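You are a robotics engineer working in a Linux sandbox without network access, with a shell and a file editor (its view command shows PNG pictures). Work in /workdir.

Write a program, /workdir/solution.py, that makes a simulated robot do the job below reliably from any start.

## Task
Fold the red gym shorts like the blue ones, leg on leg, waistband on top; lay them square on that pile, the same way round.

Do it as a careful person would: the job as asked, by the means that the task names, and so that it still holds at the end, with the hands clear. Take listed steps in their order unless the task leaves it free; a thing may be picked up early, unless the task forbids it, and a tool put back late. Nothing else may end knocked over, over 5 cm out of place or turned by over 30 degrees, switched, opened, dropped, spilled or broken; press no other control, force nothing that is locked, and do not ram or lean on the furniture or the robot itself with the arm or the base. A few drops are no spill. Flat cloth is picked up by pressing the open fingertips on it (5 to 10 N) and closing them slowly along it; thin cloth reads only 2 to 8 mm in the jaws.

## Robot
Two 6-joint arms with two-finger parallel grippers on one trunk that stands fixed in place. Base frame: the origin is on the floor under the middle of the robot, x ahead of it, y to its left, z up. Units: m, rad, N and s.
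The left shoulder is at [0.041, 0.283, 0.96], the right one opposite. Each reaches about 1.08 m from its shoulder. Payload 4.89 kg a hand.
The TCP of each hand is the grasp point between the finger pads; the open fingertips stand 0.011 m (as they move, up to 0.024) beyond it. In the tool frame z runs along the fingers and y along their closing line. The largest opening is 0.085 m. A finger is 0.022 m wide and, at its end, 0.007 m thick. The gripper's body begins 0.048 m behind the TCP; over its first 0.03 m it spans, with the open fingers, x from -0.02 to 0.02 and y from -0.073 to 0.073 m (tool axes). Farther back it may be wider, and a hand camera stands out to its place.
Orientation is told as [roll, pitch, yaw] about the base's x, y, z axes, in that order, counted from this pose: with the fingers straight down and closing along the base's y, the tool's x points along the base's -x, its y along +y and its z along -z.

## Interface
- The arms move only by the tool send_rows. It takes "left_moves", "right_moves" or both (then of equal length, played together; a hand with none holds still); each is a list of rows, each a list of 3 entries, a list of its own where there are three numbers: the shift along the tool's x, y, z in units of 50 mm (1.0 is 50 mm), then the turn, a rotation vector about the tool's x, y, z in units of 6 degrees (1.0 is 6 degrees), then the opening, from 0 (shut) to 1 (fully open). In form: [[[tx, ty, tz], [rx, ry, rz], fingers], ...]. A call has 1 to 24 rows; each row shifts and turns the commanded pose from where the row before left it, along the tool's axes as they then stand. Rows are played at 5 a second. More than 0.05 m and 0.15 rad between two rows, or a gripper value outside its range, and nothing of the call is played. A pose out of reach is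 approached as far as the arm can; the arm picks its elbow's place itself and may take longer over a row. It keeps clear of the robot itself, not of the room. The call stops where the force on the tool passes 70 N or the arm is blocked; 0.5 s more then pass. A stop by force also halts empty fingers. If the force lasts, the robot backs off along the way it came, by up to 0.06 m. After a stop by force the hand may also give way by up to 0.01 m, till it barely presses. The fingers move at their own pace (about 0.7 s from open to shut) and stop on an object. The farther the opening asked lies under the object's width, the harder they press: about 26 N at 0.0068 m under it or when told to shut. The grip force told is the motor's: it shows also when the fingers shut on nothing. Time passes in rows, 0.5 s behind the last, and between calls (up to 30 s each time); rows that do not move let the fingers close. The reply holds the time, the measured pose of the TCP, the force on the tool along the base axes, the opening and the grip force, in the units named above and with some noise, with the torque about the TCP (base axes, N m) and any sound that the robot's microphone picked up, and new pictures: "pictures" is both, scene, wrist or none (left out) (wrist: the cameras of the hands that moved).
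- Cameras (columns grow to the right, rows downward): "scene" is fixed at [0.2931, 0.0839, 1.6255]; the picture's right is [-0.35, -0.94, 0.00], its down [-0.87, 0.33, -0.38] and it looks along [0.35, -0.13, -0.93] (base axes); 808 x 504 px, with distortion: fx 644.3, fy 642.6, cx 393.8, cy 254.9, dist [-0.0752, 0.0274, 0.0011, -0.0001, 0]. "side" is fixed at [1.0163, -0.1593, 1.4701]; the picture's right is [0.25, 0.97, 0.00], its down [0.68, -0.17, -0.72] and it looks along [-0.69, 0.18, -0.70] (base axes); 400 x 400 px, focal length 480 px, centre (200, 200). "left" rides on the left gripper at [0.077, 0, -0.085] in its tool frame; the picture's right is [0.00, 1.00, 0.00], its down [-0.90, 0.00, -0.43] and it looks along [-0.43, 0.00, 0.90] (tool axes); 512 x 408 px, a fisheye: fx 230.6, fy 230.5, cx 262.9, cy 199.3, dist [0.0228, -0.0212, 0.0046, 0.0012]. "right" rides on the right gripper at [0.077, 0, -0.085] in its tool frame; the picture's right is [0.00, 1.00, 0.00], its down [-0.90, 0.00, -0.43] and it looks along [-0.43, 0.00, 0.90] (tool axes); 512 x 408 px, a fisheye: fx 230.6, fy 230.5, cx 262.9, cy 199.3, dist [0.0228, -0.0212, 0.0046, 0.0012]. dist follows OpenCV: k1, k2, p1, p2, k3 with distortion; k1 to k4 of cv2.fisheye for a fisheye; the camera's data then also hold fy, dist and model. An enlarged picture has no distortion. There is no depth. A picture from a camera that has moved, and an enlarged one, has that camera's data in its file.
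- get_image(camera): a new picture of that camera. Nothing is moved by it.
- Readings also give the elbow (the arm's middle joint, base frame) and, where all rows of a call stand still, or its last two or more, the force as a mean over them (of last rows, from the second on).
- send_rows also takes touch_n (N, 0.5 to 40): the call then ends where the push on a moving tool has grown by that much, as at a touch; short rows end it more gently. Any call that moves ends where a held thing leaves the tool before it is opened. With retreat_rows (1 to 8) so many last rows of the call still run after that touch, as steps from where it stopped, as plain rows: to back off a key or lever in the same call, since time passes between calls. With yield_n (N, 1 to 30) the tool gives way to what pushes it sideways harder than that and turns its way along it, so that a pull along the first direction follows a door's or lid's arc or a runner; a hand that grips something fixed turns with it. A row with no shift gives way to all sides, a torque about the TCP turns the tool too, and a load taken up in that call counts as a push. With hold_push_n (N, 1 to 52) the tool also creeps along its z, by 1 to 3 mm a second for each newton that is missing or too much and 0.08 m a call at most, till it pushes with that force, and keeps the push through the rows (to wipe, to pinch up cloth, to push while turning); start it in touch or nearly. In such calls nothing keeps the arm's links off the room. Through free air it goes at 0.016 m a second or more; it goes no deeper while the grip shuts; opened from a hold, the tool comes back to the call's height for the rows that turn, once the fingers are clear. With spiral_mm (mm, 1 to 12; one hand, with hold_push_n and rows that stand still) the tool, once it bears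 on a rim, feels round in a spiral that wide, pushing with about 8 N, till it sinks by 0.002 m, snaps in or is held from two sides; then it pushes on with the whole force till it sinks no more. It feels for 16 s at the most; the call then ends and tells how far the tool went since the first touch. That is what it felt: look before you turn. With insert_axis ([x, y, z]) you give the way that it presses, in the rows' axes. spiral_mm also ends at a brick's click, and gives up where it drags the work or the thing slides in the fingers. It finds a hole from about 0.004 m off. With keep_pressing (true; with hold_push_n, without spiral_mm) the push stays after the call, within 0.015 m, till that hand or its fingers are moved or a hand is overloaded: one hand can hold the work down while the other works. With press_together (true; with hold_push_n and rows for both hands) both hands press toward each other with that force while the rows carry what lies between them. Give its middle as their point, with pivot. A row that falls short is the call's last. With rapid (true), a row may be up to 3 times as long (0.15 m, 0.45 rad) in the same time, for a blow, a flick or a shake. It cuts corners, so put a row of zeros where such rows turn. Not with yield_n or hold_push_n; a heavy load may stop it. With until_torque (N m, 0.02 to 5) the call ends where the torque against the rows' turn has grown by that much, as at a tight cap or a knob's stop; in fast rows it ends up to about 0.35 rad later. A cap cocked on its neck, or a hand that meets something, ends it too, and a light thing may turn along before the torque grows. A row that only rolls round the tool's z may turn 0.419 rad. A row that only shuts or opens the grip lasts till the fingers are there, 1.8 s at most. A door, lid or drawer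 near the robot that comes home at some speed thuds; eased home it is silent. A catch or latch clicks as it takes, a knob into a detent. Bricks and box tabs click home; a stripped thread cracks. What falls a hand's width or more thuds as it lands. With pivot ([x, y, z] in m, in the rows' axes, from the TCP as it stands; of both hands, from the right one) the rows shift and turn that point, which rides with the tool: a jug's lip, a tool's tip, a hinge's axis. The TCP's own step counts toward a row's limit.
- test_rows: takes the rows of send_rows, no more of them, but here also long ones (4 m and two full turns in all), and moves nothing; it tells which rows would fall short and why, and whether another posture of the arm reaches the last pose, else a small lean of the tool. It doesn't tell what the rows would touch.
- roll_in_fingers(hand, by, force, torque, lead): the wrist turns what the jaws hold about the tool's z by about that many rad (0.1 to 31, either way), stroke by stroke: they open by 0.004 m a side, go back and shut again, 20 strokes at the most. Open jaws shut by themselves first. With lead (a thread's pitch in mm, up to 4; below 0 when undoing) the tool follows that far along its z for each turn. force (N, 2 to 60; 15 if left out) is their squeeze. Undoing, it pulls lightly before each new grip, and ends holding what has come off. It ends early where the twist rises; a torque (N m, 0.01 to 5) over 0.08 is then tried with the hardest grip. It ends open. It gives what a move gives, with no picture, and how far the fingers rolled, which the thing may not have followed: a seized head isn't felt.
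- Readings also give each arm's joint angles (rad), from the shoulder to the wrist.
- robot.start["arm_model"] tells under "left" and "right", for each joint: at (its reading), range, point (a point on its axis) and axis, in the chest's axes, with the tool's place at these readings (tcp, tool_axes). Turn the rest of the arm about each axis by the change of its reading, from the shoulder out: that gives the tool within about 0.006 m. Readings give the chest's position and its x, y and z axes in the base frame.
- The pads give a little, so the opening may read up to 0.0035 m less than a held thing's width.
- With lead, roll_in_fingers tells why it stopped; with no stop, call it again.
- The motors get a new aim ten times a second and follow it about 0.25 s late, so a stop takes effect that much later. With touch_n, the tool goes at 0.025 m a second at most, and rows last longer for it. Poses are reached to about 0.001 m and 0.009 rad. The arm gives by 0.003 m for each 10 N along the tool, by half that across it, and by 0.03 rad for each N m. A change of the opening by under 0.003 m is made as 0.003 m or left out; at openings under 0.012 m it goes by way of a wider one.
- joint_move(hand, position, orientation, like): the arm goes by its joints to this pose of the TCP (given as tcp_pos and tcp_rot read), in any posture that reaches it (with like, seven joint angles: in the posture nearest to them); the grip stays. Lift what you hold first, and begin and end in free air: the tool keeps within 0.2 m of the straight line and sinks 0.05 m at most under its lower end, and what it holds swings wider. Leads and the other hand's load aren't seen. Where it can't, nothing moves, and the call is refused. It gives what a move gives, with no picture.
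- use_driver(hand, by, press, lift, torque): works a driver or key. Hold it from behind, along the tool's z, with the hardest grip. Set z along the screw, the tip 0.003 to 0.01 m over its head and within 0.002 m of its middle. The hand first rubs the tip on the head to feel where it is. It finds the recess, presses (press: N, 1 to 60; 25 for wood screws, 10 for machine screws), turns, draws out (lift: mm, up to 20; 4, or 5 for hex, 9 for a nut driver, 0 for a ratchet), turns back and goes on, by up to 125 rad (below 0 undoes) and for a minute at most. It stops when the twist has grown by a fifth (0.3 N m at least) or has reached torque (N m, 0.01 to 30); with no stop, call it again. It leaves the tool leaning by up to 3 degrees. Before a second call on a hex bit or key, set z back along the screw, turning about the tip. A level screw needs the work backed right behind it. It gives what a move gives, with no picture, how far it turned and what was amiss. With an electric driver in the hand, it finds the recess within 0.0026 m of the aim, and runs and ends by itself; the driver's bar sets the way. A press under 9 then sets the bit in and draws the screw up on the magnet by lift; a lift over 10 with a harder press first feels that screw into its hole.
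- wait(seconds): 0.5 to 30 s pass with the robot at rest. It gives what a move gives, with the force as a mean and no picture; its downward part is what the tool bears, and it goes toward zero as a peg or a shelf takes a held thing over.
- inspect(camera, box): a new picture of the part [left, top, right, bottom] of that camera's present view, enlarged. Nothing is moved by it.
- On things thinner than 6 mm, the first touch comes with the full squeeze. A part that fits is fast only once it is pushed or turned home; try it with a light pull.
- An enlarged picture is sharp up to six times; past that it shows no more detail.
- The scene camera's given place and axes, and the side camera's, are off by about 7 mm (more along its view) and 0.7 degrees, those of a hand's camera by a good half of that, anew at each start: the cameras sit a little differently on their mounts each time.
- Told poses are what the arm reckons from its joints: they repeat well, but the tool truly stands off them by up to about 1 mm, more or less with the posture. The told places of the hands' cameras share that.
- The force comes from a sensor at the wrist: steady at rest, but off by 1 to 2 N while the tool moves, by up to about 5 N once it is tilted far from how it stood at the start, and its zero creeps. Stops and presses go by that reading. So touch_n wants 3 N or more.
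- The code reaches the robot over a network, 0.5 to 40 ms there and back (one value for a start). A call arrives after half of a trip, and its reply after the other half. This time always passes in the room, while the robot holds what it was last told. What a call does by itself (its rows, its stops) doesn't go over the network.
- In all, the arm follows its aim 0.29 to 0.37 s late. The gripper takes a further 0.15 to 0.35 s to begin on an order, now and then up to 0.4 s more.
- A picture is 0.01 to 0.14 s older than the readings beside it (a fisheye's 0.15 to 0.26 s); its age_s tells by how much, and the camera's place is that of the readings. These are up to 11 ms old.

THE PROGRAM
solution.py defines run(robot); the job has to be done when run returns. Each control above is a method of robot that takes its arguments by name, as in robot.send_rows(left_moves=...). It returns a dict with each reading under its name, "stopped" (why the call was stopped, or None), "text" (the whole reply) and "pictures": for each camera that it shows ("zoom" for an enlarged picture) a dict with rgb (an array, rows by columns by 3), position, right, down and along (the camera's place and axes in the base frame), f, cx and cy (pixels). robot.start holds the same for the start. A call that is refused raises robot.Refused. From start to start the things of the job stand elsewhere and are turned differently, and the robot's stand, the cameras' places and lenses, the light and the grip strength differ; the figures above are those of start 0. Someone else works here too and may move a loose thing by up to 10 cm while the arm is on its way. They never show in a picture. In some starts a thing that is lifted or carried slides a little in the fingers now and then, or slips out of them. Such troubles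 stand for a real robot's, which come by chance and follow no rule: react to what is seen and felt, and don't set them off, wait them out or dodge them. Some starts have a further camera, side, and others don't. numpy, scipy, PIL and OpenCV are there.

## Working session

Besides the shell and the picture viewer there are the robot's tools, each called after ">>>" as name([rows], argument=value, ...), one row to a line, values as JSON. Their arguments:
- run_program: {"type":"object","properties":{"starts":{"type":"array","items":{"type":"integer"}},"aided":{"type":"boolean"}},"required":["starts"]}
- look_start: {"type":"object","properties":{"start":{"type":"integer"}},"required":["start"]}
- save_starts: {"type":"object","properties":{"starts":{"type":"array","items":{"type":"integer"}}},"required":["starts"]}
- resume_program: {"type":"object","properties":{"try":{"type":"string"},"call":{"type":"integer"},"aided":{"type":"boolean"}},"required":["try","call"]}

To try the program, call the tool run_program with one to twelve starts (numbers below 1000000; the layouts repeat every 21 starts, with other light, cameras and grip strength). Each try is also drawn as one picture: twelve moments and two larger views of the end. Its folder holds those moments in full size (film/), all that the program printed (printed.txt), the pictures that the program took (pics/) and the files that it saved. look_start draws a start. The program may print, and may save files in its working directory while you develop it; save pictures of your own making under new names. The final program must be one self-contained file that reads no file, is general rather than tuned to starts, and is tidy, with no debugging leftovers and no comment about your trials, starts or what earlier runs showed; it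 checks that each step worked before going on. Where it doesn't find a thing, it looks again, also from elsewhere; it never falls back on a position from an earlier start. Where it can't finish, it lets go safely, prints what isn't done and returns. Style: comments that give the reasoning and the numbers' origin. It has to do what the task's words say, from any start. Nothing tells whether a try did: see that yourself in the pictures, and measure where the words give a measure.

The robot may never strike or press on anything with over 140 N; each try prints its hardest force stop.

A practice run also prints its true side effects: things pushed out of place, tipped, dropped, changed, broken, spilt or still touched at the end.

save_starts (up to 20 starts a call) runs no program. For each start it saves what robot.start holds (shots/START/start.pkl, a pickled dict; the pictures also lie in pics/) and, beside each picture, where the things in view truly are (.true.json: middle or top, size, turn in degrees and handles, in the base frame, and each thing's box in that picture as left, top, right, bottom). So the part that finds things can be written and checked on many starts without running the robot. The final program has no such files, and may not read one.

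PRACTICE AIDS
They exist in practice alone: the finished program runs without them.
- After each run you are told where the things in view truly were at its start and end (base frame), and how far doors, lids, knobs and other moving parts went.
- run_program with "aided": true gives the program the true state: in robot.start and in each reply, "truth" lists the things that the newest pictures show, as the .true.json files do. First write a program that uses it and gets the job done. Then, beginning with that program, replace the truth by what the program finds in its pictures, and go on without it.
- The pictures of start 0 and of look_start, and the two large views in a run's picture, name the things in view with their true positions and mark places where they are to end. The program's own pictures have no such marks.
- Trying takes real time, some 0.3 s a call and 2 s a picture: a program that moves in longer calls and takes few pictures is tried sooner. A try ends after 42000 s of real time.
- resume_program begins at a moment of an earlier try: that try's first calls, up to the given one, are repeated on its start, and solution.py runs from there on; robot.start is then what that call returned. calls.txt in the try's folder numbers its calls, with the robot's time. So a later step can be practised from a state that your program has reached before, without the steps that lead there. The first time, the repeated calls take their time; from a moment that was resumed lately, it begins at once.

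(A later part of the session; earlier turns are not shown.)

```bash
cd /workdir; cat src/b_bench.py
```

```text
# ---------------------------------------------------------------- table, eyes and fingers

PINCH_OPENING = 0.04  # gathers a pleat 20 mm high, about half the length of a finger pad
HOVER = 0.14  # fingertips this far over the table clear the crumpled shorts (0.11 m high)
PILE_HEIGHT = 0.036  # the tray's floor and two folded shorts
ON_PILE = PILE_HEIGHT + 0.012  # where the outline of a third pair shows
TRAY = np.array([0.16, 0.175])  # half sizes: its rim stands out by 26 mm round the pile


class Bench:
    """Knows the table and the pile on it; looks at the cloth, pinches it, slides it and lets it go."""

    def __init__(self, robot):
        self.robot, self.body = robot, Body(robot)
        self.arm = self.body.arm
        self.lens = {hand: self._in_tool_frame(hand, robot.start["pictures"][hand]) for hand in HANDS}
        self.mount_error = {hand: np.zeros(3) for hand in HANDS}
        self.map = Grid((0.8, 0.0), (0.65, 1.4), 0.008)  # all that the arms can reach
        self.top = 0.0  # the table's height, once it is found
        self.table = None  # on the map: how far inside the table's edge
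        self.pile = None  # the place of the top blue shorts
        self.pile_fit = None  # their outline, as last seen
        self.pile_seen = False  # from near
        self.side = None  # the sign of y on which they have their side seam
        self.pushed = 0.0  # how far the robot has pushed the tray along that y

    def _in_tool_frame(self, hand, camera):
        axes = self.body.axes(hand)
        lens = dict(camera, **{axis: camera[axis] @ axes for axis in ("right", "down", "along")})
        lens["position"] = (camera["position"] - self.body.reading[hand + "_tcp_pos"]) @ axes
        return lens

    def picture(self, hand):
        camera = self.robot.get_image(camera=hand)["pictures"][hand]
        position = camera["position"] + self.body.axes(hand) @ self.mount_error[hand]
        return dict(camera, position=position, shut=self.body.holds(hand))

    # ---- room

    def on_table(self, points):
        return self.map.sample(self.table, points)

    def tray_middle(self, pushed):
        return placed((-FLAP / 2, self.side * HEM / 2 + pushed - self.pushed), self.pile)

    def off_tray(self, points, pushed=None):
        """How far outside the tray the points lie, as it stands or once it is pushed that far."""
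        middle = self.tray_middle(self.pushed if pushed is None else pushed)
        beyond = np.abs(unplaced(points, np.r_[middle, self.pile[2]])) - TRAY
        return norm(np.maximum(beyond, 0)) + np.minimum(beyond.max(-1), 0)

    def off_pile(self, points):
        """How far outside the blue shorts' outline the points lie."""
        return -self.pile_fit.patch.inside(self.pile_fit.at(unplaced(points, self.pile)))

    def room(self, points, pushed=None):
        """How far inside the free part of the table the points lie."""
        return np.minimum(self.on_table(points), self.off_tray(points, pushed))

    def spare(self, hand, points, height=0.0, slant=0.45):
        """Room for a hand over these points: within its reach and 0.33 m clear of the trunk's axis."""
        return np.minimum(self.arm[hand].spare(points, self.top + height, slant), points[..., 0] - 0.33)

    def duet(self, left, right, height=0.0, slant=0.45, roughly=False):
        """Room for both hands over these points at once: reach to spare and, unless roughly, air
        between the arms when the wrists lean a little, apart or toward their shoulders."""
        spots, across = {"left": left, "right": right}, unit(left - right)
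        reach = np.minimum(*(self.spare(hand, spots[hand], height, slant) for hand in HANDS))
        if roughly:
            return reach
        poses = {}
        for hand, arm in self.arm.items():
            upright = np.c_[spots[hand], np.tile((self.top + height, -SIDE[hand]), (len(left), 1))]
            leans = (-0.25 * SIDE[hand] * across, 0.35 * along(arm.heading(upright)))
            poses[hand] = arm.reaching(np.vstack([np.c_[upright, lean] for lean in leans]))
        return np.minimum(reach, 2 * self.body.gap(**poses).reshape(2, -1).max(0) - AIR)

    def share(self, one, other):
        """Which hands take two points, and with how much room."""
        pairs = np.array([one, other]), np.array([other, one])
        rooms = self.duet(*pairs, slant=0.7)
        crossed = np.abs(skew_of(dict(zip(HANDS, pairs)))) > 2.3
        best = np.argmax(rooms - crossed)
        return (HANDS, HANDS[::-1])[best], rooms[best]

    def nearest_hand(self, point):
        return min(HANDS, key=lambda hand: norm(point - self.arm[hand].foot[:2]))

    # ---- moving about

    def rest(self, hand):
        return pose_at((0.42, 0.58 * SIDE[hand]), self.arm[hand].foot[2] + 0.2, 0.0)

    def resting(self):
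        """The rest poses of the hands that hold nothing."""
        return {hand: self.rest(hand) for hand in HANDS if not self.body.holds(hand)}

    def clash(self, ways):
        """Whether on these ways the arms would come too near to each other, or a slanted hand's
        knuckles or camera to the table."""
        paths = self.body.trace(ways)
        if min(self.arm[hand].balls(path[1:])[:, -3:, 2].min() for hand, path in paths.items()) < self.top + 0.027:
            return True
        left, right = (paths[hand][::2] if hand in ways else self.body.pose(hand)[None] for hand in HANDS)
        gaps = self.body.gap(left, right)
        return gaps.min() < min(AIR / 2, gaps[0] - 0.005)

    def travel(self, goals, settle=0):
        """Bring empty hands to their goals, by way of their rest if they are in each other's way.
        Tells whether they got there."""
        ways = {hand: [goal] for hand, goal in goals.items()}
        if self.clash(ways):
            aside = {hand: [pose] for hand, pose in self.resting().items()}
            if self.clash({**aside, **ways}):
                self.body.move(aside, speed=0.45)
            else:
                ways = {**aside, **ways}
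            if self.clash(ways):
                return False
        self.body.move(ways, speed=0.45, settle=settle)
        return self.arrived(goals)

    def arrived(self, goals):
        return all(norm(self.body.pose(hand)[:3] - goal[:3]) < 0.025 for hand, goal in goals.items())

    # ---- looking

    def viewpoint(self, points, hands):
        """The hand and pose that see all these points of the table from the nearest and steepest."""
        middle = (points.min(0) + points.max(0)) / 2
        spots = np.c_[points, np.full(len(points), self.top)]
        best = (np.inf, None, None)
        for hand in hands:
            heading = self.arm[hand].heading(middle)
            back, ahead, height, turn, slant = (a.reshape(-1, 1) for a in np.meshgrid(
                (0, 0.08, 0.16, 0.26, 0.45), (-0.04, 0.02, 0.08), np.arange(0.26, 0.7, 0.06),
                np.linspace(-1.5, 1.5, 7), (0, 0.2, 0.4)))
            yaw = heading + turn
            xy = middle - back * along(heading) + ahead * along(yaw[:, 0])
            poses = np.hstack([xy, self.top + height, yaw, slant * along(heading)])
            poses = poses[(self.arm[hand].slack(poses) > 0) & (poses[:, 0] > 0.35)]
            if not len(poses):
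                continue
            axes = tool_axes(poses)
            tcp = poses[:, :3] - TIP * axes[:, :, 2]
            clear = project(self.lens[hand], (spots - tcp[:, None]) @ axes)[2]
            eye = tcp + axes @ self.lens[hand]["position"] - [*middle, self.top]
            now = self.body.pose(hand)
            cost = 20 * (1 - clear.mean(1)) + eye[:, 2] + norm(eye[:, :2]) / eye[:, 2]
            cost += 0.1 * norm(poses[:, :3] - now[:3]) + 0.02 * np.abs(poses[:, 3] - now[3])
            other = self.body.pose(OTHER[hand]) if self.body.holds(OTHER[hand]) else self.rest(OTHER[hand])
            cost += 200 * np.maximum(AIR + 0.03 - self.body.gap(**{hand: poses, OTHER[hand]: other}), 0)
            if cost.min() < best[0]:
                best = (cost.min(), hand, poses[np.argmin(cost)])
        return best[1:]

    def view(self, points, margin, height=0.004):
        """A top view, by an empty hand's camera, of these points and a margin round them."""
        ring = (np.reshape(points, (-1, 1, 2)) + margin * along(np.arange(8) * np.pi / 4)).reshape(-1, 2)
        ring = resampled(cv2.convexHull(ring.astype(np.float32))[:, 0].astype(float), 0.05)
        empty = self.resting()
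        hand, pose = self.viewpoint(ring, empty)
        if hand is None:
            raise Setback("no hand's camera can get to that part of the table")
        self.body.opening.update(dict.fromkeys(empty, FULL_OPENING))
        # Two still rows and the call's own 0.5 s cover the arm's lag (0.37 s) and the picture's age (0.26 s).
        self.travel({**empty, hand: pose}, settle=2)
        grid = Grid((ring.min(0) + ring.max(0)) / 2, np.ptp(ring, axis=0) / 2 + 0.15, 0.002)
        return TopView(self.picture(hand), grid, self.top + height)

    def find(self, colour, points, margin=0.05, height=0.004):
        """The patch of that colour expected round these points; looks again until it is seen whole."""
        for _ in range(4):
            view = self.view(points, margin, height)
            patch = Patch(view, colour(view) & (self.on_table(view.grid.points()) > -0.06))
            if patch.area > 0.015 and patch.whole:
                break
            points, margin = (patch.outline, 0.1) if patch.area > 0.015 else (points, margin + 0.2)
        if patch.area < 0.015:  # a third of what the shorts cover in a tight heap
            raise Failed(f"the {colour.__name__} shorts are not to be seen on the table")
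        return patch

    def calibrate(self, hand, target):
        """Find how far a hand's camera is off. It looks at the shorts twice from one spot, turned half
        round: its error turns with it, whatever the shape of what it sees."""
        arm, grid = self.arm[hand], Grid(target, 0.35, 0.002)
        eye = target + min(arm.spare(target, self.top + 0.36, 0.0) - 0.08, 0) * along(arm.heading(target))
        self.body.opening[hand] = FULL_OPENING
        for _ in range(3):
            views, turns = [], []
            for yaw in arm.heading(eye) + np.array([-0.5, 0.5]) * np.pi:
                pose = pose_at(eye + self.lens[hand]["position"][0] * along(yaw), self.top + 0.36, yaw)
                if not self.travel({**self.resting(), hand: pose}, settle=2):
                    return
                views.append(TopView(self.picture(hand), grid, self.top + 0.02))
                turns.append(self.body.axes(hand)[:2, :2])
            both = grid.depth(views[0].clear & views[1].clear)
            first, second = (Patch(view, view.red()) for view in views)
            rim = first.outline[grid.sample(both, first.outline) > 0.03] if min(first.area, second.area) > 0.005 else []
            if len(rim) < 60:
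                return
            fit = least_squares(lambda shift: second.inside(rim + shift), (0.001, 0.001), loss="soft_l1", f_scale=0.002)
            print("calibrate", hand, fit.x, np.abs(fit.fun).mean(), len(rim))  # DEV
            self.mount_error[hand][:2] += np.linalg.solve(turns[0] - turns[1], fit.x)
            if norm(fit.x) < 0.004:  # repeated until the two views agree, in case the shorts were moved meanwhile
                return

    def survey(self):
        """Find the table, its height, the pile and the red shorts; returns the shorts' patch."""
        for ahead, aside, slant in ((0.56, 0.3, 0.2), (0.75, 0.35, 0.4), (0.5, 0.6, 0.1)):
            height = self.arm["left"].foot[2] + 0.35  # as high as upright fingers get
            self.body.move({hand: [pose_at((ahead, aside * SIDE[hand]), height, 0.0, (slant, 0.0))]
                            for hand in HANDS}, speed=0.45, settle=2)
            cameras = [self.picture(hand) for hand in HANDS]
            views = [TopView(camera, self.map, height - 0.55) for camera in cameras]
            heaps = [Patch(view, view.red()) for view in views]
            if min(heap.area for heap in heaps) > 0.015:
                break
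        else:
            raise Failed("the red shorts are not to be seen")
        # The two sight lines to the heap cross a little above the table; a touch then gives its height.
        rays = [np.r_[heap.middle, view.height] - view.eye for heap, view in zip(heaps, views)]
        lengths = np.linalg.lstsq(np.stack([rays[0], -rays[1]], 1), views[1].eye - views[0].eye, rcond=None)[0]
        self.top = (views[0].eye + lengths[0] * rays[0])[2] - 0.02
        self.feel_table(self.chart(cameras))
        return self.chart(cameras)

    def chart(self, cameras):
        """Map the table top and the pile on it; returns the red patch."""
        views = [TopView(camera, self.map, self.top) for camera in cameras]
        seen = views[0].clear | views[1].clear

        def agreed(masks):
            """What both cameras put at the same place lies at the table's height."""
            return seen & np.all([mask | ~view.clear for mask, view in zip(masks, views)], 0)

        heap = Patch(views[0], agreed([view.red() for view in views]))
        tops = []
        for view in views:
            beside = view.clear & ~view.red() & (heap.depth < -0.02) & (heap.depth > -0.1)
            hue, light = view.yellowness(), view.rgb[..., 0]
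            wood = (hue > 0.6 * np.median(hue[beside])) & (light > 0.6 * np.median(light[beside]))
            tops.append(wood | view.red())
        wood = Patch(views[0], ndimage.binary_opening(agreed(tops), iterations=3))
        self.table = self.map.depth(self.map.filled(cv2.convexHull(wood.outline.astype(np.float32))[:, 0]))
        pile = Patch(views[0], agreed([view.blue() for view in views]) & (self.table > -0.1))
        if pile.area < 0.015:
            pile = self.find(TopView.blue, wood.outline)
        self.fit_pile(pile)
        return heap

    def fit_pile(self, patch):
        fits = {side: Fit(patch, FOLDED * [1, side]) for side in (1, -1)}
        self.side = min(fits, key=lambda side: fits[side].mean)
        self.pile_fit = fits[self.side]
        self.pile = self.pile_fit.place
        print("pile", self.side, self.pile.round(3), [round(f.mean, 4) for f in fits.values()])  # DEV

    def look_at_pile(self):
        """Measure the pile's place anew, unless the red shorts hide part of it."""
        patch = self.find(TopView.blue, placed(FOLDED * [1, self.side], self.pile), 0.06, PILE_HEIGHT)
        if not self.pile_seen or (patch.view.red() & (patch.depth > -0.008)).sum() < 30:
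            self.fit_pile(patch)
            self.pile_seen = True

    def feel_table(self, heap):
        hand, points = self.nearest_hand(heap.middle), self.map.points()
        clearance = np.minimum.reduce([self.room(points), -heap.depth, self.spare(hand, points, slant=0.0) + 0.05])
        spot = points.reshape(-1, 2)[np.argmax(np.minimum(clearance, 0.12) - 0.05 * norm(points - heap.middle))]
        yaw = self.arm[hand].heading(spot)
        self.body.opening[hand] = PINCH_OPENING
        self.travel({hand: pose_at(spot, self.top + HOVER, yaw)})
        self.body.move({hand: [pose_at(spot, self.top + 0.04, yaw)]})
        if not self.body.move({hand: [pose_at(spot, self.top - 0.07, yaw)]}, touch_n=5):
            raise Failed("the table is not where it was seen")
        self.top = self.body.pose(hand)[2] + shorter(PINCH_OPENING)
        self.lift([hand])

    # ---- touching

    def push_plan(self, start, end):
        """The hand, its opening and its poses (before the rim, at the end, drawn back) that slide the
        tray's middle from start to end. Both open fingertips push, so that it goes straight; where the
        hand has to tilt so that one would miss the 12 mm rim, they are shut and the camera is turned up."""
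        way, rim = unit(end - start), unit(left_of(end - start))
        points = start + (np.r_[-0.035, norm(end - start) - [0, 0.02]] - TRAY[1] - 0.011)[:, None] * way  # half a finger
        hand = max(HANDS, key=lambda hand: self.spare(hand, points).min())
        arm, short = self.arm[hand], -self.spare(hand, points, slant=0.0).min()
        nearer = np.clip(short, 0, 0.02) * np.sign(rim @ (arm.foot[:2] - start)) * rim
        yaw = self.body.wound(hand, points[0], angle_of(way), np.pi)
        poses = np.array([pose_at(point + nearer, self.top + 0.004 - shorter(FULL_OPENING), yaw) for point in points])
        for _ in range(8):  # a slant about the closing line adds reach and keeps the fingertips level
            outward = np.sign((poses[:, :2] - arm.foot[:2]) @ way)[:, None] * way
            poses += (arm.slack(poses) < 0)[:, None] * np.c_[np.tile((0, 0, 0.0005, 0), (3, 1)), 0.05 * outward]
        if arm.slack(poses).min() > -0.012:
            return hand, FULL_OPENING, poses
        yaw = self.body.wound(hand, points[0], arm.heading(points[0]) + np.pi)
        return hand, 0.0, arm.reaching([pose_at(point, self.top + 0.009, yaw) for point in points])

    def can_push(self, start, end):
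        """Pushed at one point, the tray swerves more and more, so that will do only for a short way."""
        _, opening, poses = self.push_plan(start, end)
        return opening > 0 or (norm(end - start) < 0.11 and norm(poses[:, 4:]).max() < 0.8)

    def push_tray(self, pushed):
        """Slide the tray sideways until it is that far from where it stood."""
        body, start, end = self.body, self.tray_middle(self.pushed), self.tray_middle(pushed)
        hand, opening, (first, last, clear) = self.push_plan(start, end)
        body.opening[hand] = opening
        stopped = (not self.travel({hand: raised(first, HOVER)})
                   or body.move({hand: [raised(first, PILE_HEIGHT + 0.01)]})
                   or body.move({hand: [first]}, touch_n=12))
        if not stopped:
            stopped = body.move({hand: [last, clear]}, speed=0.12)
            self.pile, self.pushed = self.pile + np.r_[end - start, 0], pushed
        self.lift([hand])
        if stopped:
            raise Setback("the tray could not be pushed")

    def stance(self, points, closing, turn=None):
        """Poses with both fingertips on the table at these points, closing as nearly along these
        angles as reach and the other arm allow. The tips stay level only if a hand slants about its
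        closing line. Each wrist keeps room to roll by its turn afterwards."""
        body, choices, costs = self.body, {}, {}
        for hand, point in points.items():
            skew, slant = (a.ravel() for a in np.meshgrid(np.linspace(-1.5, 1.5, 31), np.linspace(-0.6, 0.8, 29)))
            lead = turn[hand] / 2 if turn else 0.0
            yaw = body.wound(hand, point, closing[hand] + np.pi / 2 + skew + lead, np.pi) - lead
            z = self.top + 0.011 * np.abs(np.sin(slant))  # a slanted finger stands on its edge
            choices[hand] = np.c_[np.tile(point, (len(z), 1)), z, yaw, slant[:, None] * along(yaw)]
            costs[hand] = 2 * skew ** 2 + slant ** 2 + 1e5 * lack(self.arm[hand].slack(choices[hand]), 0.005)
            costs[hand] += np.abs(yaw - self.arm[hand].swivel(point)) > 2.8
        poses = {hand: body.pose(hand) for hand in HANDS if body.holds(hand)}
        for weight in (0, 30, 100, 300, 1000, 10000):  # rising, so that both hands give way alike
            for hand in points:
                cost = costs[hand]
                if weight and len(poses) == 2 and body.gap(**poses) < AIR:
                    cost = cost + weight * lack(body.gap(**{**poses, hand: choices[hand]}), AIR + 0.005)
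                    poses[hand] = choices[hand][np.argmin(cost)]
                poses.setdefault(hand, choices[hand][np.argmin(cost)])
        return {hand: poses[hand] for hand in points}

    def pinch(self, poses, opening, force=7, layers=1, pace=0.01):
        """Press the open fingertips on the cloth and shut them by that much a row. A hand that got
        fewer than so many layers (of 1.3 mm at the least) lets go again. Tells whether all hold it."""
        body = self.body
        body.opening.update(dict.fromkeys(poses, opening))
        if not self.travel({**self.resting(), **{hand: raised(pose, HOVER) for hand, pose in poses.items()}}):
            return False
        by_tray = [hand for hand, pose in poses.items() if self.off_tray(pose[:2]) < opening / 2 + 0.01]
        down = {hand: [raised(pose, PILE_HEIGHT + 0.02 if hand in by_tray else 0.008)] for hand, pose in poses.items()}
        if not body.move(down, speed=0.18):
            for hand in by_tray:
                body.move({hand: [poses[hand]]}, touch_n=4)
            body.grip(poses, *[opening] * 3, *np.arange(opening, 0.015, -pace), 0.0, hold_push_n=force)
        missed = [hand for hand in poses if not body.holds(hand) or body.width(hand) < 0.0013 * layers]
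        if missed:
            self.let_go(missed)
        return not missed

    def rub(self, paths, force):
        """Draw both hands' fingertips over the table along these poses, pressing with that force. The
        fingers stay apart, lest they catch the cloth. Tells whether the arms could do it."""
        body = self.body
        paths = body.parted(**{hand: raised(np.array(path), 0.008) for hand, path in paths.items()})
        body.opening.update(dict.fromkeys(HANDS, 0.025))
        if not self.travel({hand: raised(path[0], HOVER) for hand, path in paths.items()}) or self.clash(paths):
            return False
        stopped = (body.move({hand: path[:1] for hand, path in paths.items()}, speed=0.18)
                   or body.move({hand: path[1:] for hand, path in paths.items()}, speed=0.11, pause=3, hold_push_n=force))
        self.lift(HANDS)
        return not stopped

    def lift(self, hands):
        """Raise empty hands clear of the cloth: first along their fingers, which would else turn up
        what still lies on them. Leaving the cloth may end the call, so there is a second go."""
        for _ in range(2):
            ways = {}
            for hand in hands:
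                pose = self.body.pose(hand)
                pose[:3] -= 0.05 * finger_axis(1.2 * pose[4:])
                ways[hand] = [pose, raised(pose, max(self.top + HOVER - pose[2], 0.005))]
            if not self.body.move(ways):
                return

    def let_go(self, hands, opening=PINCH_OPENING):
        self.body.grip(hands, opening)
        self.lift(hands)
```

```bash
cd /workdir; ls runs | tail -30; cat dev/rec.py; ls runs/032*2205*; head -30 runs/032*2205*/calls.txt; diff src_v8/c_open.py src/c_open.py
```

```text
028_start2166
028_start2168
028_start2172
028_start2174
029_start2133
029_start2135
029_start2137
029_start2140
029_start2141
029_start2144
029_start2145
029_start2188
029_start2192
029_start2194
029_start2195
029_start2197
031_start2192
032_start2205
032_start2206
032_start2207
032_start2208
032_start2209
032_start2210
032_start2211
032_start2212
032_start2213
032_start2214
032_start2215
032_start2216
034_start2205


# ======== dev recorder (not part of the final program)
import os, pickle, sys, time, traceback
class Rec:
    def __init__(s, robot):
        s.r=robot; s.start=robot.start; s.Refused=robot.Refused; s.n=0; s.t0=time.time(); s.T=None; s.all={}
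        os.makedirs('my',exist_ok=True); s.note(robot.start)
        pickle.dump(robot.start,open('my/start.pkl','wb'))
    def note(s,o):
        for t in o.get('truth',[]) or []:
            if t['name'].startswith('red'): s.T=t
    def __getattr__(s,name):
        def f(**k):
            s.n+=1
            o=getattr(s.r,name)(**k); s.note(o)
            st='>'.join(x.name for x in traceback.extract_stack()[:-1] if x.filename.endswith('solution.py') and x.name not in('run','send','move','main','<listcomp>'))
            opt={a:b for a,b in k.items() if not a.endswith('_moves')}
            if name=='send_rows':
                hs=[h for h in HANDS if h+'_moves' in k]
                print(f"#{s.n} t={o['t']} w={time.time()-s.t0:.0f} {st} n={len(k[hs[0]+'_moves'])} {opt or ''}",*[f"{h[0]}{np.round(o[h+'_tcp_pos'],3).tolist()} F{o[h+'_contact_force']} M{o.get(h+'_moment')} w{o[h+'_grip_width']}" for h in hs],('STOP '+o['stopped'][:110]) if o['stopped'] else '')
                extra=[l for l in o['text'].split('\n') if not l.startswith(('t:','left_','right_','chest','left joints','right joints','stopped'))]
                if extra: print('    EXTRA',extra)
            else: print(f"#{s.n} {name} {st} {opt}")
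            if o.get('pictures'):
                pickle.dump(dict(pictures=o['pictures'],truth=o.get('truth'),stack=st),open(f'my/{s.n:03d}.pkl','wb'))
            if name=='send_rows' and o.get('truth') and s.T: print('    TRUE',s.T['own_corners'],s.T['neck'],s.T['lies_open'],s.T['top_z'])
            sys.stdout.flush()
            return o
        return f
def run(robot):
    keep=sys.stdout; sys.stdout=open('log.txt','w')
    try: main(Rec(robot))
    except Exception: traceback.print_exc(file=sys.stdout); print('CRASH',traceback.format_exc()[-300:],file=keep)
    finally: sys.stdout.flush(); sys.stdout=keep
START=int(os.getcwd().split('start')[-1].split('_')[0]) if 'start' in os.getcwd() else 0
calls.txt
film
film.png
pics
printed.txt
solution.py
1 2.2 s send_rows
2 2.2 s get_image
3 2.2 s get_image
4 5.1 s send_rows
5 6.6 s send_rows
6 9.2 s send_rows
7 10.9 s send_rows
8 13.6 s send_rows
9 13.7 s get_image
10 17.4 s send_rows
11 17.5 s get_image
12 21.2 s send_rows
13 21.3 s get_image
14 25.1 s send_rows
15 25.1 s get_image
16 28.1 s send_rows
17 28.1 s get_image
18 31.9 s send_rows
19 31.9 s get_image
20 35.7 s send_rows
21 35.7 s get_image
22 39.5 s send_rows
23 39.5 s get_image
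24 42.7 s send_rows
25 42.8 s get_image
26 45.7 s send_rows
27 45.8 s get_image
28 54.5 s send_rows
29 56.5 s send_rows
30 60.2 s send_rows
81a82,85
>         # Held by just any two corners, the shorts may trail behind either hand, and what falls over
>         # the table's edge pulls the rest after it.
>         flanks = [(x, y) for x in (0, -0.15, -0.3) for y in (-0.32, 0.32)]
> 
83c87,88
<             return self.grip_costs(places, [([(-0.38, WAIST), (-0.38, -WAIST)], 0, 0.0)], roughly).min(0)
---
>             brink = lack(self.bench.on_table(placed(flanks, places)), 0.09).sum(1)
>             return brink + self.grip_costs(places, [([(-0.38, WAIST), (-0.38, -WAIST)], 0, 0.0)], roughly).min(0)
```

```bash
cd /workdir; cat > dev/widths.py <<'E'
import glob,re,collections
H=collections.Counter(); per={}
for f in sorted(glob.glob('runs/*/log.txt')):
    for l in open(f):
        if not l.startswith('#'): continue
        for m in re.finditer(r' ([lr])\[[^\]]*\] F(\[[^\]]*\])(?: M\S+ \S+ \S+)? w(-?[\d.]+)',l):
            w=float(m.group(3))
            if w<0.004:
                H[round(w*1e4)]+=1
                per.setdefault((f,m.group(1)),[]).append((l.split()[0],round(w*1e4),l.split()[3].split('>')[-2:]))
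for k in sorted(H): print(k,H[k])
for k,v in per.items():
    s=[x for x in v if x[1]<15]
    if s: print(k,[(a,b) for a,b,c in s][:14])
E
python dev/widths.py | cut -c1-260 | tail -130; cat runs/034*/log.txt | cut -c1-330 | head -30; cat dev/fall1.py
```

```text
0 104
3 1
8 1
9 3
11 7
12 1
13 1
15 17
16 26
17 8
19 11
20 48
21 1
22 13
23 88
24 105
25 32
26 77
27 93
28 119
29 233
31 66
32 391
33 40
34 6
35 225
36 416
37 20
38 91
39 38
('runs/008_start1/log.txt', 'r') [('#21', 0)]
('runs/008_start11/log.txt', 'l') [('#21', 0)]
('runs/008_start2/log.txt', 'l') [('#21', 8), ('#22', 0), ('#23', 0), ('#28', 0), ('#29', 0), ('#30', 0)]
('runs/008_start5/log.txt', 'r') [('#21', 11), ('#22', 11), ('#23', 11), ('#29', 9), ('#30', 9), ('#31', 9)]
('runs/008_start5/log.txt', 'l') [('#38', 0)]
('runs/008_start7/log.txt', 'l') [('#22', 0), ('#23', 0)]
('runs/008_start7/log.txt', 'r') [('#27', 0)]
('runs/008_start9/log.txt', 'r') [('#31', 0)]
('runs/009_start0/log.txt', 'l') [('#79', 0)]
('runs/009_start10/log.txt', 'l') [('#15', 0)]
('runs/009_start11/log.txt', 'l') [('#122', 0)]
('runs/009_start13/log.txt', 'l') [('#93', 12)]
('runs/009_start15/log.txt', 'r') [('#16', 0)]
('runs/009_start16/log.txt', 'r') [('#23', 0)]
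('runs/009_start18/log.txt', 'l') [('#15', 0)]
('runs/009_start18/log.txt', 'r') [('#32', 0)]
('runs/014_start10/log.txt', 'l') [('#3', 0), ('#4', 0), ('#5', 0), ('#6', 0), ('#11', 0), ('#12', 0), ('#13', 0), ('#14', 0), ('#17', 0), ('#18', 0), ('#19', 0), ('#20', 0)]
('runs/014_start10/log.txt', 'r') [('#3', 0), ('#4', 0), ('#5', 0), ('#6', 0), ('#11', 0), ('#12', 0), ('#13', 0), ('#14', 0), ('#17', 0), ('#18', 0), ('#19', 0), ('#20', 0)]
('runs/017_start0/log.txt', 'r') [('#123', 0)]
('runs/017_start1/log.txt', 'l') [('#60', 0)]
('runs/017_start10/log.txt', 'r') [('#128', 0)]
('runs/017_start17/log.txt', 'l') [('#60', 0)]
('runs/017_start9/log.txt', 'l') [('#36', 0), ('#59', 0)]
('runs/017_start9/log.txt', 'r') [('#89', 0)]
('runs/019_start21/log.txt', 'l') [('#136', 0), ('#137', 0), ('#138', 0), ('#139', 0), ('#140', 0)]
('runs/019_start22/log.txt', 'r') [('#70', 0)]
('runs/019_start26/log.txt', 'l') [('#81', 0)]
('runs/019_start27/log.txt', 'r') [('#99', 0)]
('runs/019_start30/log.txt', 'l') [('#59', 0)]
('runs/019_start38/log.txt', 'l') [('#143', 0)]
('runs/021_start31/log.txt', 'r') [('#142', 11), ('#143', 11), ('#144', 11), ('#145', 11)]
('runs/021_start31/log.txt', 'l') [('#59', 0)]
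('runs/021_start34/log.txt', 'r') [('#47', 0)]
('runs/021_start42/log.txt', 'l') [('#75', 0), ('#76', 0), ('#77', 0), ('#78', 0), ('#79', 0)]
('runs/021_start51/log.txt', 'l') [('#68', 0)]
('runs/021_start54/log.txt', 'l') [('#125', 13), ('#147', 0)]
('runs/023_start1010/log.txt', 'l') [('#3', 0), ('#4', 0), ('#5', 0), ('#6', 0), ('#7', 0), ('#8', 0), ('#9', 0), ('#10', 0), ('#11', 0), ('#12', 0), ('#13', 0), ('#14', 0)]
('runs/023_start1010/log.txt', 'r') [('#3', 0), ('#4', 0), ('#5', 0), ('#6', 0), ('#7', 0), ('#8', 0), ('#9', 0), ('#10', 0), ('#11', 0), ('#12', 0), ('#13', 0), ('#14', 0)]
('runs/024_start1023/log.txt', 'r') [('#110', 3)]
('runs/024_start1024/log.txt', 'r') [('#101', 0)]
('runs/024_start1029/log.txt', 'l') [('#27', 0), ('#81', 0), ('#82', 0), ('#83', 0), ('#84', 0), ('#85', 0)]
('runs/031_start2192/log.txt', 'l') [('#4', 0), ('#5', 0), ('#6', 0), ('#7', 0)]
#1 wait  {'seconds': 0.5}
#2 get_image  {'camera': 'scene'}
#3 t=550.6 w=15 let_go>grip n=1  r[1.025, -0.103, 0.785] F[0.5, -0.7, -0.6] M[0.06, 0.09, 0.06] w0.0396 
    TRUE [[0.706, 0.465, 0.758], [0.606, 0.467, 0.106], [0.714, 0.43, 0.134], [0.716, 0.601, 0.369]] [0.7, 0.552, 0.26] 0.1 0.783
#4 t=552.4 w=24 let_go>lift>play n=5  r[1.0, -0.112, 0.911] F[1.0, -0.4, -1.0] M[0.04, 0.14, 0.03] w0.0396 
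    TRUE [[0.706, 0.465, 0.759], [0.604, 0.468, 0.107], [0.712, 0.431, 0.134], [0.718, 0.602, 0.369]] [0.704, 0.553, 0.26] 0.1 0.783
#5 t=554.9 w=36 view>travel>play n=9 {'rapid': True} r[0.703, 0.117, 1.152] F[0.6, -0.6, 0.1] M[0.08, 0.11, 0.04] w0.0851 
    TRUE [[0.706, 0.465, 0.759], [0.605, 0.471, 0.107], [0.712, 0.431, 0.134], [0.717, 0.601, 0.369]] [0.703, 0.552, 0.26] 0.1 0.783
#6 get_image view>picture {'camera': 'right'}
#7 t=556.5 w=46 let_go>grip n=1  l[0.719, 0.448, 0.787] F[-0.2, 0.3, 0.6] M[-0.07, -0.03, 0.0] w0.0405 
    TRUE [[0.704, 0.501, 0.106], [0.602, 0.47, 0.001], [0.736, 0.434, 0.074], [0.72, 0.625, 0.001]] [0.71, 0.578, 0.002] 0.17 0.106
#8 t=558.3 w=52 let_go>lift>play n=5  l[0.719, 0.449, 0.914] F[-0.1, -0.6, 0.4] M[0.08, -0.03, 0.01] w0.0405 
    TRUE [[0.704, 0.5, 0.105], [0.602, 0.47, 0.001], [0.734, 0.436, 0.076], [0.72, 0.625, 0.001]] [0.71, 0.578, 0.002] 0.17 0.105
#9 get_image picture {'camera': 'right'}
#10 wait  {'seconds': 2}
#11 get_image picture {'camera': 'right'}

OUT=sys.stdout
def main(robot):
    robot.start=pickle.load(open(f'/workdir/shots/{START}/start.pkl','rb'));j=Job(robot);b=j.bench
    j.body.reading=robot.wait(seconds=0.5);b.top=0.75;b.table=np.ones(b.map.shape);j.body.opening.update(left=0.0,right=0.0)
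    def say(tag):
        r=j.body.reading;print(tag,*[(j.body.pose(h).round(3).tolist(),r[h+'_grip_width'],r[h+'_contact_force']) for h in HANDS],robot.T and {k:robot.T[k] for k in('centre','own_corners','neck','corners')},file=OUT)
    pts=np.array([j.body.pose(h)[:2] for h in HANDS]+[(0.5,0.2)])
    robot.get_image(camera='scene');say('held')
    b.let_go(['right']);b.view(pts,0.1);say('right off')
    b.let_go(['left']);b.picture('right');say('left off')
    robot.wait(seconds=2);b.picture('right');say('later')
```

```bash
cd /workdir; grep -A1 -E '^#(19|2[0-9]|3[0-3]) ' runs/008_start5/log.txt | cut -c1-260; echo; grep -A1 -E '^#(13[6-9]|14[0-9]) ' runs/021_start31/log.txt | cut -c1-300; echo;  grep -A1 -E '^#(12[3-8]) ' runs/021_start54/log.txt | cut -c1-300; echo;  grep -A1 -E '^#(9[1-5]) ' runs/009_start13/log.txt | cut -c1-300; echo; grep -A1 -E '^#(10[89]|11[01]) ' runs/024_start1023/log.txt | cut -c1-400
```

```text
#19 t=35.2 w=357 take_tail>pinch_corner>pinch>travel n=6 {'rapid': True} r[0.791, -0.448, 0.914] F[0.0, -0.3, 0.1] w0.0363 
    TRUE [[1.004, -0.342, 0.77], [0.772, -0.442, 0.757], [0.931, -0.262, 0.751], [0.928, -0.226, 0.762]] [0.977, -0.22, 0.768] 0.27 0.831
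#20 t=37.0 w=372 take_tail>pinch_corner>pinch n=6  r[0.792, -0.449, 0.782] F[0.1, -0.8, 0.0] w0.0363 
    TRUE [[1.004, -0.342, 0.77], [0.773, -0.442, 0.752], [0.931, -0.262, 0.751], [0.928, -0.226, 0.762]] [0.977, -0.22, 0.768] 0.27 0.831
#21 t=40.3 w=450 take_tail>pinch_corner>pinch n=5 {'hold_push_n': 7} r[0.792, -0.449, 0.776] F[0.5, 1.2, 7.3] w0.0011 
    TRUE [[1.004, -0.342, 0.77], [0.772, -0.447, 0.751], [0.931, -0.262, 0.751], [0.928, -0.226, 0.762]] [0.977, -0.22, 0.768] 0.27 0.831
#22 t=46.0 w=570 trail n=24  r[0.507, -0.218, 1.491] F[0.3, 0.9, -1.9] w0.0011 
    TRUE [[0.503, -0.151, 0.798], [0.483, -0.208, 1.449], [0.586, -0.25, 1.025], [0.565, -0.284, 0.823]] [0.508, -0.333, 0.922] 0.12 1.474
#23 t=49.9 w=637 trail n=16  r[0.908, -0.445, 1.074] F[-0.1, 0.4, -0.8] w0.0011 
    TRUE [[0.635, -0.137, 0.751], [0.879, -0.443, 1.03], [0.755, -0.491, 0.754], [0.585, -0.312, 0.761]] [0.627, -0.359, 0.759] 0.33 1.054
#24 t=52.7 w=676 take_tail>view>travel n=11 {'rapid': True} l[0.665, -0.217, 1.093] F[-0.6, -0.3, -0.4] w0.0851 
    TRUE [[0.635, -0.137, 0.751], [0.88, -0.443, 1.029], [0.755, -0.491, 0.754], [0.585, -0.312, 0.761]] [0.627, -0.359, 0.759] 0.33 1.054
#25 get_image take_tail>view>picture {'camera': 'left'}
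#26 t=54.4 w=698 take_tail>pinch_corner>pinch>travel n=5 {'rapid': True} l[0.644, -0.174, 0.915] F[-0.4, -0.3, -0.1] w0.0363 
    TRUE [[0.635, -0.137, 0.751], [0.88, -0.444, 1.029], [0.755, -0.491, 0.754], [0.585, -0.312, 0.761]] [0.627, -0.359, 0.759] 0.33 1.053
#27 t=56.3 w=721 take_tail>pinch_corner>pinch n=6  l[0.643, -0.175, 0.782] F[-0.6, -0.1, 0.4] w0.0367 
    TRUE [[0.635, -0.137, 0.751], [0.88, -0.444, 1.029], [0.755, -0.491, 0.754], [0.585, -0.312, 0.761]] [0.627, -0.359, 0.76] 0.33 1.054
#28 t=62.8 w=856 take_tail>pinch_corner>pinch n=5 {'hold_push_n': 7} l[0.644, -0.175, 0.778] F[0.7, -1.9, 7.2] w0.0064 
    TRUE [[0.631, -0.138, 0.751], [0.88, -0.444, 1.03], [0.755, -0.491, 0.754], [0.585, -0.312, 0.761]] [0.627, -0.359, 0.76] 0.33 1.054
--
#29 t=67.9 w=951 spread>carry n=22  l[0.426, -0.187, 1.23] F[0.2, -0.8, -2.3] w0.0044 r[0.505, -0.647, 1.233] F[0.5, 1.0, -1.6] w0.0009 
    TRUE [[0.429, -0.139, 1.202], [0.481, -0.633, 1.183], [0.56, -0.54, 0.767], [0.466, -0.184, 0.799]] [0.524, -0.354, 0.768] 0.2 1.228
#30 t=71.7 w=1014 spread>carry n=6 {'touch_n': 4} l[0.413, -0.117, 1.231] F[0.6, -3.0, -1.8] w0.0044 r[0.517, -0.715, 1.233] F[0.0, 3.1, -1.9] w0.0009 STOP stopped in row 3 (right hand): the force on the tool changed by as much as was asked; the commanded pose
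    TRUE [[0.416, -0.069, 1.202], [0.492, -0.698, 1.188], [0.497, -0.507, 0.833], [0.464, -0.266, 0.834]] [0.466, -0.376, 0.854] 0.18 1.228
--
#31 t=76.2 w=1084 spread>carry n=19  l[0.866, -0.043, 0.788] F[-1.7, -1.7, 2.9] w0.0048 r[0.966, -0.628, 0.784] F[-0.4, 2.5, 1.5] w0.0009 
    TRUE [[0.849, 0.002, 0.754], [0.942, -0.621, 0.775], [0.596, -0.497, 0.755], [0.559, -0.241, 0.763]] [0.601, -0.368, 0.764] 0.61 0.795
#32 t=78.2 w=1106 spread>let_go>grip n=1  l[0.866, -0.043, 0.788] F[-0.1, -0.4, -0.3] w0.0363 r[0.965, -0.628, 0.783] F[0.7, 0.3, 0.5] w0.0361 
    TRUE [[0.85, 0.003, 0.752], [0.945, -0.603, 0.774], [0.596, -0.498, 0.754], [0.559, -0.241, 0.763]] [0.601, -0.368, 0.764] 0.61 0.797
#33 t=79.8 w=1118 spread>let_go n=5  l[0.865, -0.042, 0.913] F[0.0, -0.2, -1.0] w0.0363 r[0.965, -0.629, 0.914] F[0.2, 0.3, 0.0] w0.0361 
    TRUE [[0.85, 0.003, 0.752], [0.945, -0.614, 0.781], [0.596, -0.498, 0.754], [0.559, -0.241, 0.763]] [0.601, -0.368, 0.764] 0.61 0.797

#136 t=360.0 w=4737 do>step>spread_by_waist>spread>let_go>lift>play n=5  l[0.526, 0.384, 0.915] F[0.6, 0.3, -0.5] M[-0.04, 0.08, -0.01] w0.0409 r[0.486, 0.074, 0.915] F[0.0, 0.0, 0.4] M[0.0, 0.01, 0.01] w0.0403 
    TRUE [[0.905, -0.082, 0.76], [0.965, 0.421, 0.752], [0.509, 0.401, 0.755], [0.466, 0.064, 0.774]] [0.484, 0.218, 0.752] 0.85 0.789
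#137 t=363.1 w=4740 do>step>spread_by_waist>spread>look>find>view>travel>play n=12 {'rapid': True} l[0.728, 0.194, 1.274] F[0.4, 0.2, -0.8] M[-0.03, 0.03, -0.01] w0.0851 r[0.421, -0.58, 1.184] F[0.0, 0.2, 0.7] M[-0.03, 0.03, 0.0] w0.0851 
    TRUE [[0.905, -0.082, 0.76], [0.965, 0.421, 0.752], [0.509, 0.401, 0.755], [0.466, 0.064, 0.774]] [0.484, 0.218, 0.752] 0.85 0.789
#138 get_image do>step>spread_by_waist>spread>look>find>view>picture {'camera': 'left'}
STEP open 363.1
--
#139 t=370.2 w=4750 do>step>go_on_from_open>spread_by_waist>take>pinch>travel>play n=10 {'rapid': True} l[0.534, 0.385, 0.913] F[0.8, 0.3, 0.0] M[-0.03, 0.1, 0.0] w0.0361 r[0.495, 0.062, 0.916] F[0.4, -0.1, 0.4] M[0.02, 0.07, 0.0] w0.0364 
    TRUE [[0.905, -0.082, 0.76], [0.965, 0.421, 0.752], [0.509, 0.401, 0.755], [0.466, 0.064, 0.774]] [0.484, 0.218, 0.752] 0.85 0.789
#140 t=372.1 w=4758 do>step>go_on_from_open>spread_by_waist>take>pinch>play n=6  l[0.532, 0.385, 0.782] F[0.4, 0.0, 0.0] M[0.02, 0.05, 0.01] w0.0361 r[0.493, 0.061, 0.782] F[0.3, 0.1, 1.1] M[0.02, 0.08, 0.0] w0.0364 
    TRUE [[0.905, -0.082, 0.76], [0.965, 0.421, 0.752], [0.511, 0.402, 0.752], [0.459, 0.056, 0.759]] [0.484, 0.218, 0.752] 0.85 0.785
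#141 t=376.3 w=4817 do>step>go_on_from_open>spread_by_waist>take>pinch>grip n=7 {'hold_push_n': 7} l[0.531, 0.385, 0.777] F[-0.4, -0.1, 6.4] M[0.0, 0.05, 0.01] w0.0092 r[0.494, 0.062, 0.778] F[-1.3, -0.4, 7.6] M[-0.01, 0.14, 0.0] w0.0017 
    TRUE [[0.905, -0.082, 0.76], [0.965, 0.422, 0.752], [0.52, 0.401, 0.751], [0.477, 0.058, 0.758]] [0.486, 0.214, 0.752] 0.84 0.787
#142 t=380.8 w=4870 do>step>go_on_from_open>spread_by_waist>spread>hang>carry>play n=19  l[0.645, 0.375, 1.303] F[0.0, -0.6, -2.0] M[0.02, 0.05, 0.02] w0.0092 r[0.598, 0.052, 1.304] F[0.4, 0.9, -0.4] M[-0.03, 0.11, -0.02] w0.0011 
    TRUE [[0.566, -0.041, 0.831], [0.68, 0.395, 0.842], [0.635, 0.393, 1.269], [0.594, 0.058, 1.273]] [0.583, 0.219, 1.214] 0.17 1.293
#143 t=382.3 w=4886 do>step>go_on_from_open>spread_by_waist>spread>carry>play n=3 {'touch_n': 5} l[0.647, 0.385, 1.305] F[-0.1, -3.4, -1.5] M[0.01, 0.08, 0.02] w0.0087 r[0.599, 0.042, 1.305] F[0.7, 3.4, -0.7] M[0.08, 0.08, 0.01] w0.0011 STOP stopped in row 2 (right hand): the force on the tool chang
    TRUE [[0.614, -0.043, 0.831], [0.733, 0.439, 0.851], [0.637, 0.403, 1.271], [0.591, 0.047, 1.275]] [0.584, 0.218, 1.242] 0.12 1.295
--
#144 t=385.2 w=4915 do>step>go_on_from_open>spread_by_waist>spread>carry>play n=10 {'rapid': True} l[0.566, 0.395, 0.81] F[0.4, -3.4, -0.5] M[-0.07, 0.14, 0.03] w0.0087 r[0.524, 0.052, 0.809] F[0.4, 3.7, 0.5] M[0.08, -0.04, 0.01] w0.0011 
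    TRUE [[0.903, -0.07, 0.764], [0.966, 0.385, 0.757], [0.556, 0.413, 0.775], [0.511, 0.047, 0.773]] [0.531, 0.22, 0.752] 0.76 0.805
#145 t=386.5 w=4929 do>step>go_on_from_open>spread_by_waist>spread>carry>play n=3  l[0.53, 0.398, 0.788] F[1.3, -0.4, -0.8] M[0.02, 0.15, 0.03] w0.0087 r[0.486, 0.062, 0.788] F[0.7, -0.2, 0.5] M[0.07, 0.07, 0.01] w0.0011 
    TRUE [[0.903, -0.07, 0.764], [0.96, 0.407, 0.752], [0.519, 0.416, 0.754], [0.47, 0.059, 0.758]] [0.497, 0.224, 0.752] 0.83 0.783
#146 t=388.0 w=4941 do>step>go_on_from_open>spread_by_waist>spread>let_go>grip n=1  l[0.53, 0.398, 0.788] F[1.0, 0.1, -0.3] M[0.0, 0.15, 0.0] w0.0395 r[0.486, 0.062, 0.788] F[0.3, -0.2, 0.5] M[0.05, 0.06, 0.0] w0.0403 
    TRUE [[0.903, -0.07, 0.764], [0.96, 0.407, 0.752], [0.512, 0.415, 0.752], [0.467, 0.06, 0.761]] [0.497, 0.224, 0.751] 0.84 0.784
#147 t=389.6 w=4943 do>step>go_on_from_open>spread_by_waist>spread>let_go>lift>play n=5  l[0.53, 0.397, 0.915] F[0.2, 0.2, -0.6] M[-0.02, 0.02, -0.02] w0.0395 r[0.486, 0.062, 0.914] F[-0.1, 0.2, 0.2] M[-0.02, 0.0, -0.01] w0.0403 
    TRUE [[0.903, -0.07, 0.764], [0.96, 0.407, 0.752], [0.512, 0.415, 0.752], [0.467, 0.06, 0.761]] [0.497, 0.224, 0.751] 0.84 0.784
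#148 t=392.8 w=4946 do>step>go_on_from_open>spread_by_waist>spread>look>find>view>travel>play n=12 {'rapid': True} l[0.727, 0.193, 1.272] F[0.7, 0.3, -0.7] M[-0.04, 0.08, -0.01] w0.0851 r[0.42, -0.58, 1.184] F[0.1, 0.5, 0.0] M[-0.05, 0.03, -0.01] w0.0848 
    TRUE [[0.903, -0.07, 0.764], [0.96, 0.407, 0.752], [0.512, 0.415, 0.752], [0.467, 0.06, 0.761]] [0.497, 0.224, 0.751] 0.84 0.784
#149 get_image do>step>go_on_from_open>spread_by_waist>spread>look>find>view>picture {'camera': 'left'}
STEP open 392.8

#123 t=323.1 w=4097 do>step>shake_out>spread>hang>carry>play n=1  l[0.862, 0.08, 1.27] F[-0.6, -0.8, -0.9] M[0.1, 0.01, 0.04] w0.0016 r[0.861, -0.093, 1.268] F[0.7, -1.1, -0.3] M[0.18, 0.13, 0.07] w0.0035 
    TRUE [[0.9, 0.06, 0.751], [0.862, -0.114, 1.23], [0.955, 0.086, 1.073], [0.944, 0.088, 1.07]] [0.99, 0.069, 0.892] 0.16 1.271
#124 t=330.4 w=4236 do>step>shake_out>spread>carry>play n=8 {'touch_n': 5} l[0.865, 0.236, 1.272] F[-0.2, -3.7, -0.9] M[-0.06, 0.03, -0.08] w0.0016 r[0.866, -0.252, 1.271] F[0.7, 2.8, -0.9] M[0.22, 0.12, 0.12] w0.0035 STOP stopped in row 5 (right hand): the force on the tool changed by as much as wa
    TRUE [[0.902, 0.003, 0.809], [0.876, -0.273, 1.221], [0.952, 0.087, 1.158], [0.947, 0.172, 1.082]] [0.977, 0.077, 0.988] 0.2 1.272
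--
#125 t=333.1 w=4287 do>step>shake_out>spread>carry>play n=9 {'rapid': True} l[0.955, 0.232, 0.809] F[-0.6, -2.9, 0.3] M[-0.05, -0.06, -0.05] w0.0013 r[0.953, -0.249, 0.808] F[0.0, 2.7, 0.1] M[0.09, 0.04, 0.01] w0.0035 
    TRUE [[0.536, -0.026, 0.764], [0.946, -0.272, 0.761], [0.928, 0.086, 0.751], [0.886, 0.207, 0.756]] [0.896, 0.069, 0.752] 0.66 0.805
#126 t=334.3 w=4316 do>step>shake_out>spread>carry>play n=3  l[0.991, 0.229, 0.787] F[-1.9, -2.2, 0.8] M[-0.06, -0.14, -0.03] w0.0016 r[0.992, -0.246, 0.788] F[-0.9, 2.1, 1.4] M[0.07, 0.03, 0.04] w0.0035 
    TRUE [[0.562, -0.032, 0.764], [0.985, -0.269, 0.752], [0.934, 0.086, 0.752], [0.904, 0.208, 0.755]] [0.903, 0.068, 0.752] 0.67 0.793
#127 t=335.8 w=4344 do>step>shake_out>spread>let_go>grip n=1  l[0.991, 0.229, 0.787] F[-0.9, -0.7, 0.6] M[0.1, -0.1, 0.03] w0.0403 r[0.992, -0.246, 0.788] F[0.5, -0.1, 0.0] M[-0.01, 0.06, 0.01] w0.0403 
    TRUE [[0.562, -0.032, 0.764], [0.987, -0.273, 0.752], [0.933, 0.085, 0.751], [0.905, 0.207, 0.755]] [0.903, 0.068, 0.752] 0.67 0.794
#128 t=337.4 w=4365 do>step>shake_out>spread>let_go>lift>play n=5  l[0.982, 0.23, 0.913] F[0.2, -0.1, -0.1] M[0.01, 0.03, 0.01] w0.0403 r[0.983, -0.247, 0.913] F[0.7, -0.2, -0.9] M[0.04, 0.06, -0.02] w0.0403 
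    TRUE [[0.562, -0.032, 0.764], [0.987, -0.274, 0.752], [0.933, 0.085, 0.751], [0.905, 0.207, 0.755]] [0.903, 0.068, 0.752] 0.67 0.793

#91 t=226.5 w=4072 spread_by_hems>trail>pinch_corners>pinch>travel n=5 {'rapid': True} l[0.882, 0.172, 0.916] F[0.6, 0.4, 0.3] M[-0.06, 0.09, 0.01] w0.0397 
    TRUE [[0.981, 0.288, 0.789], [0.84, 0.275, 0.752], [0.884, 0.134, 0.751], [0.87, 0.204, 0.76]] [0.932, 0.215, 0.751] 0.29 0.828
#92 t=228.4 w=4090 spread_by_hems>trail>pinch_corners>pinch n=6  l[0.882, 0.173, 0.783] F[-0.1, -0.3, 0.3] M[0.03, -0.03, 0.02] w0.0397 
    TRUE [[0.981, 0.288, 0.789], [0.84, 0.275, 0.752], [0.883, 0.132, 0.752], [0.87, 0.204, 0.754]] [0.932, 0.215, 0.751] 0.29 0.828
#93 t=234.8 w=4261 spread_by_hems>trail>pinch_corners>pinch n=5 {'hold_push_n': 7} l[0.883, 0.174, 0.777] F[1.6, 2.6, 7.3] M[0.0, 0.08, 0.03] w0.0012 
    TRUE [[0.979, 0.286, 0.788], [0.84, 0.275, 0.752], [0.882, 0.125, 0.759], [0.871, 0.197, 0.753]] [0.931, 0.214, 0.751] 0.29 0.828
#94 t=237.1 w=4313 spread_by_hems>trail>pinch_corners>pinch>let_go>grip n=1  l[0.883, 0.174, 0.778] F[0.1, -0.3, 0.5] M[-0.06, 0.05, 0.01] w0.04 
    TRUE [[0.981, 0.287, 0.788], [0.84, 0.275, 0.752], [0.884, 0.129, 0.752], [0.875, 0.201, 0.755]] [0.931, 0.214, 0.752] 0.29 0.827
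#95 t=238.7 w=4333 spread_by_hems>trail>pinch_corners>pinch>let_go n=5  l[0.882, 0.174, 0.91] F[0.7, 0.2, 0.0] M[-0.05, 0.1, -0.02] w0.04 
    TRUE [[0.98, 0.287, 0.788], [0.84, 0.275, 0.752], [0.883, 0.13, 0.752], [0.874, 0.199, 0.755]] [0.931, 0.214, 0.752] 0.29 0.827

#108 t=265.4 w=2744 do>step>shake_out>trail>take>pinch>grip n=7 {'hold_push_n': 7} l[0.732, 0.06, 0.777] F[0.7, -0.5, 5.5] M[-0.02, -0.08, 0.01] w0.0028 
    TRUE [[0.809, -0.078, 0.778], [0.724, 0.071, 0.752], [0.867, -0.091, 0.797], [0.905, -0.177, 1.04]] [0.898, -0.156, 0.906] 0.27 1.053
--
#109 t=272.1 w=2893 do>step>shake_out>spread>hang>carry>play n=23  l[0.823, 0.33, 1.269] F[-0.4, -1.1, -1.6] M[0.04, -0.05, 0.06] w0.0028 r[0.819, -0.109, 1.272] F[1.3, -0.2, -2.7] M[0.13, 0.1, 0.07] w0.0025 
    TRUE [[0.806, 0.21, 1.124], [0.833, 0.34, 1.236], [0.835, 0.144, 1.111], [0.819, -0.084, 1.255]] [0.825, 0.007, 1.153] 0.28 1.259
#110 t=275.6 w=2964 do>step>shake_out>spread>carry>play n=5 {'touch_n': 5} l[0.822, 0.404, 1.272] F[-0.4, 0.1, -1.4] M[0.08, -0.03, 0.06] w0.0028 r[0.82, -0.182, 1.272] F[1.5, -0.9, -0.8] M[0.1, 0.18, 0.04] w0.0003 STOP stopped in row 3 (right hand): the held thing left the tool; the commanded pose is now the measured one
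    TRUE [[0.838, 0.344, 0.754], [0.832, 0.414, 1.24], [0.682, 0.532, 0.847], [0.827, 0.397, 0.751]] [0.737, 0.555, 0.772] 0.17 1.262
--
#111 t=277.1 w=2992 do>step>shake_out>put_down>let_go>grip n=1  r[0.82, -0.182, 1.273] F[1.1, -1.0, -0.8] M[0.14, 0.12, 0.02] w0.0403 
    TRUE [[0.829, 0.346, 0.753], [0.832, 0.415, 1.239], [0.791, 0.331, 0.815], [0.824, 0.4, 0.751]] [0.752, 0.506, 0.765] 0.14 1.261
```

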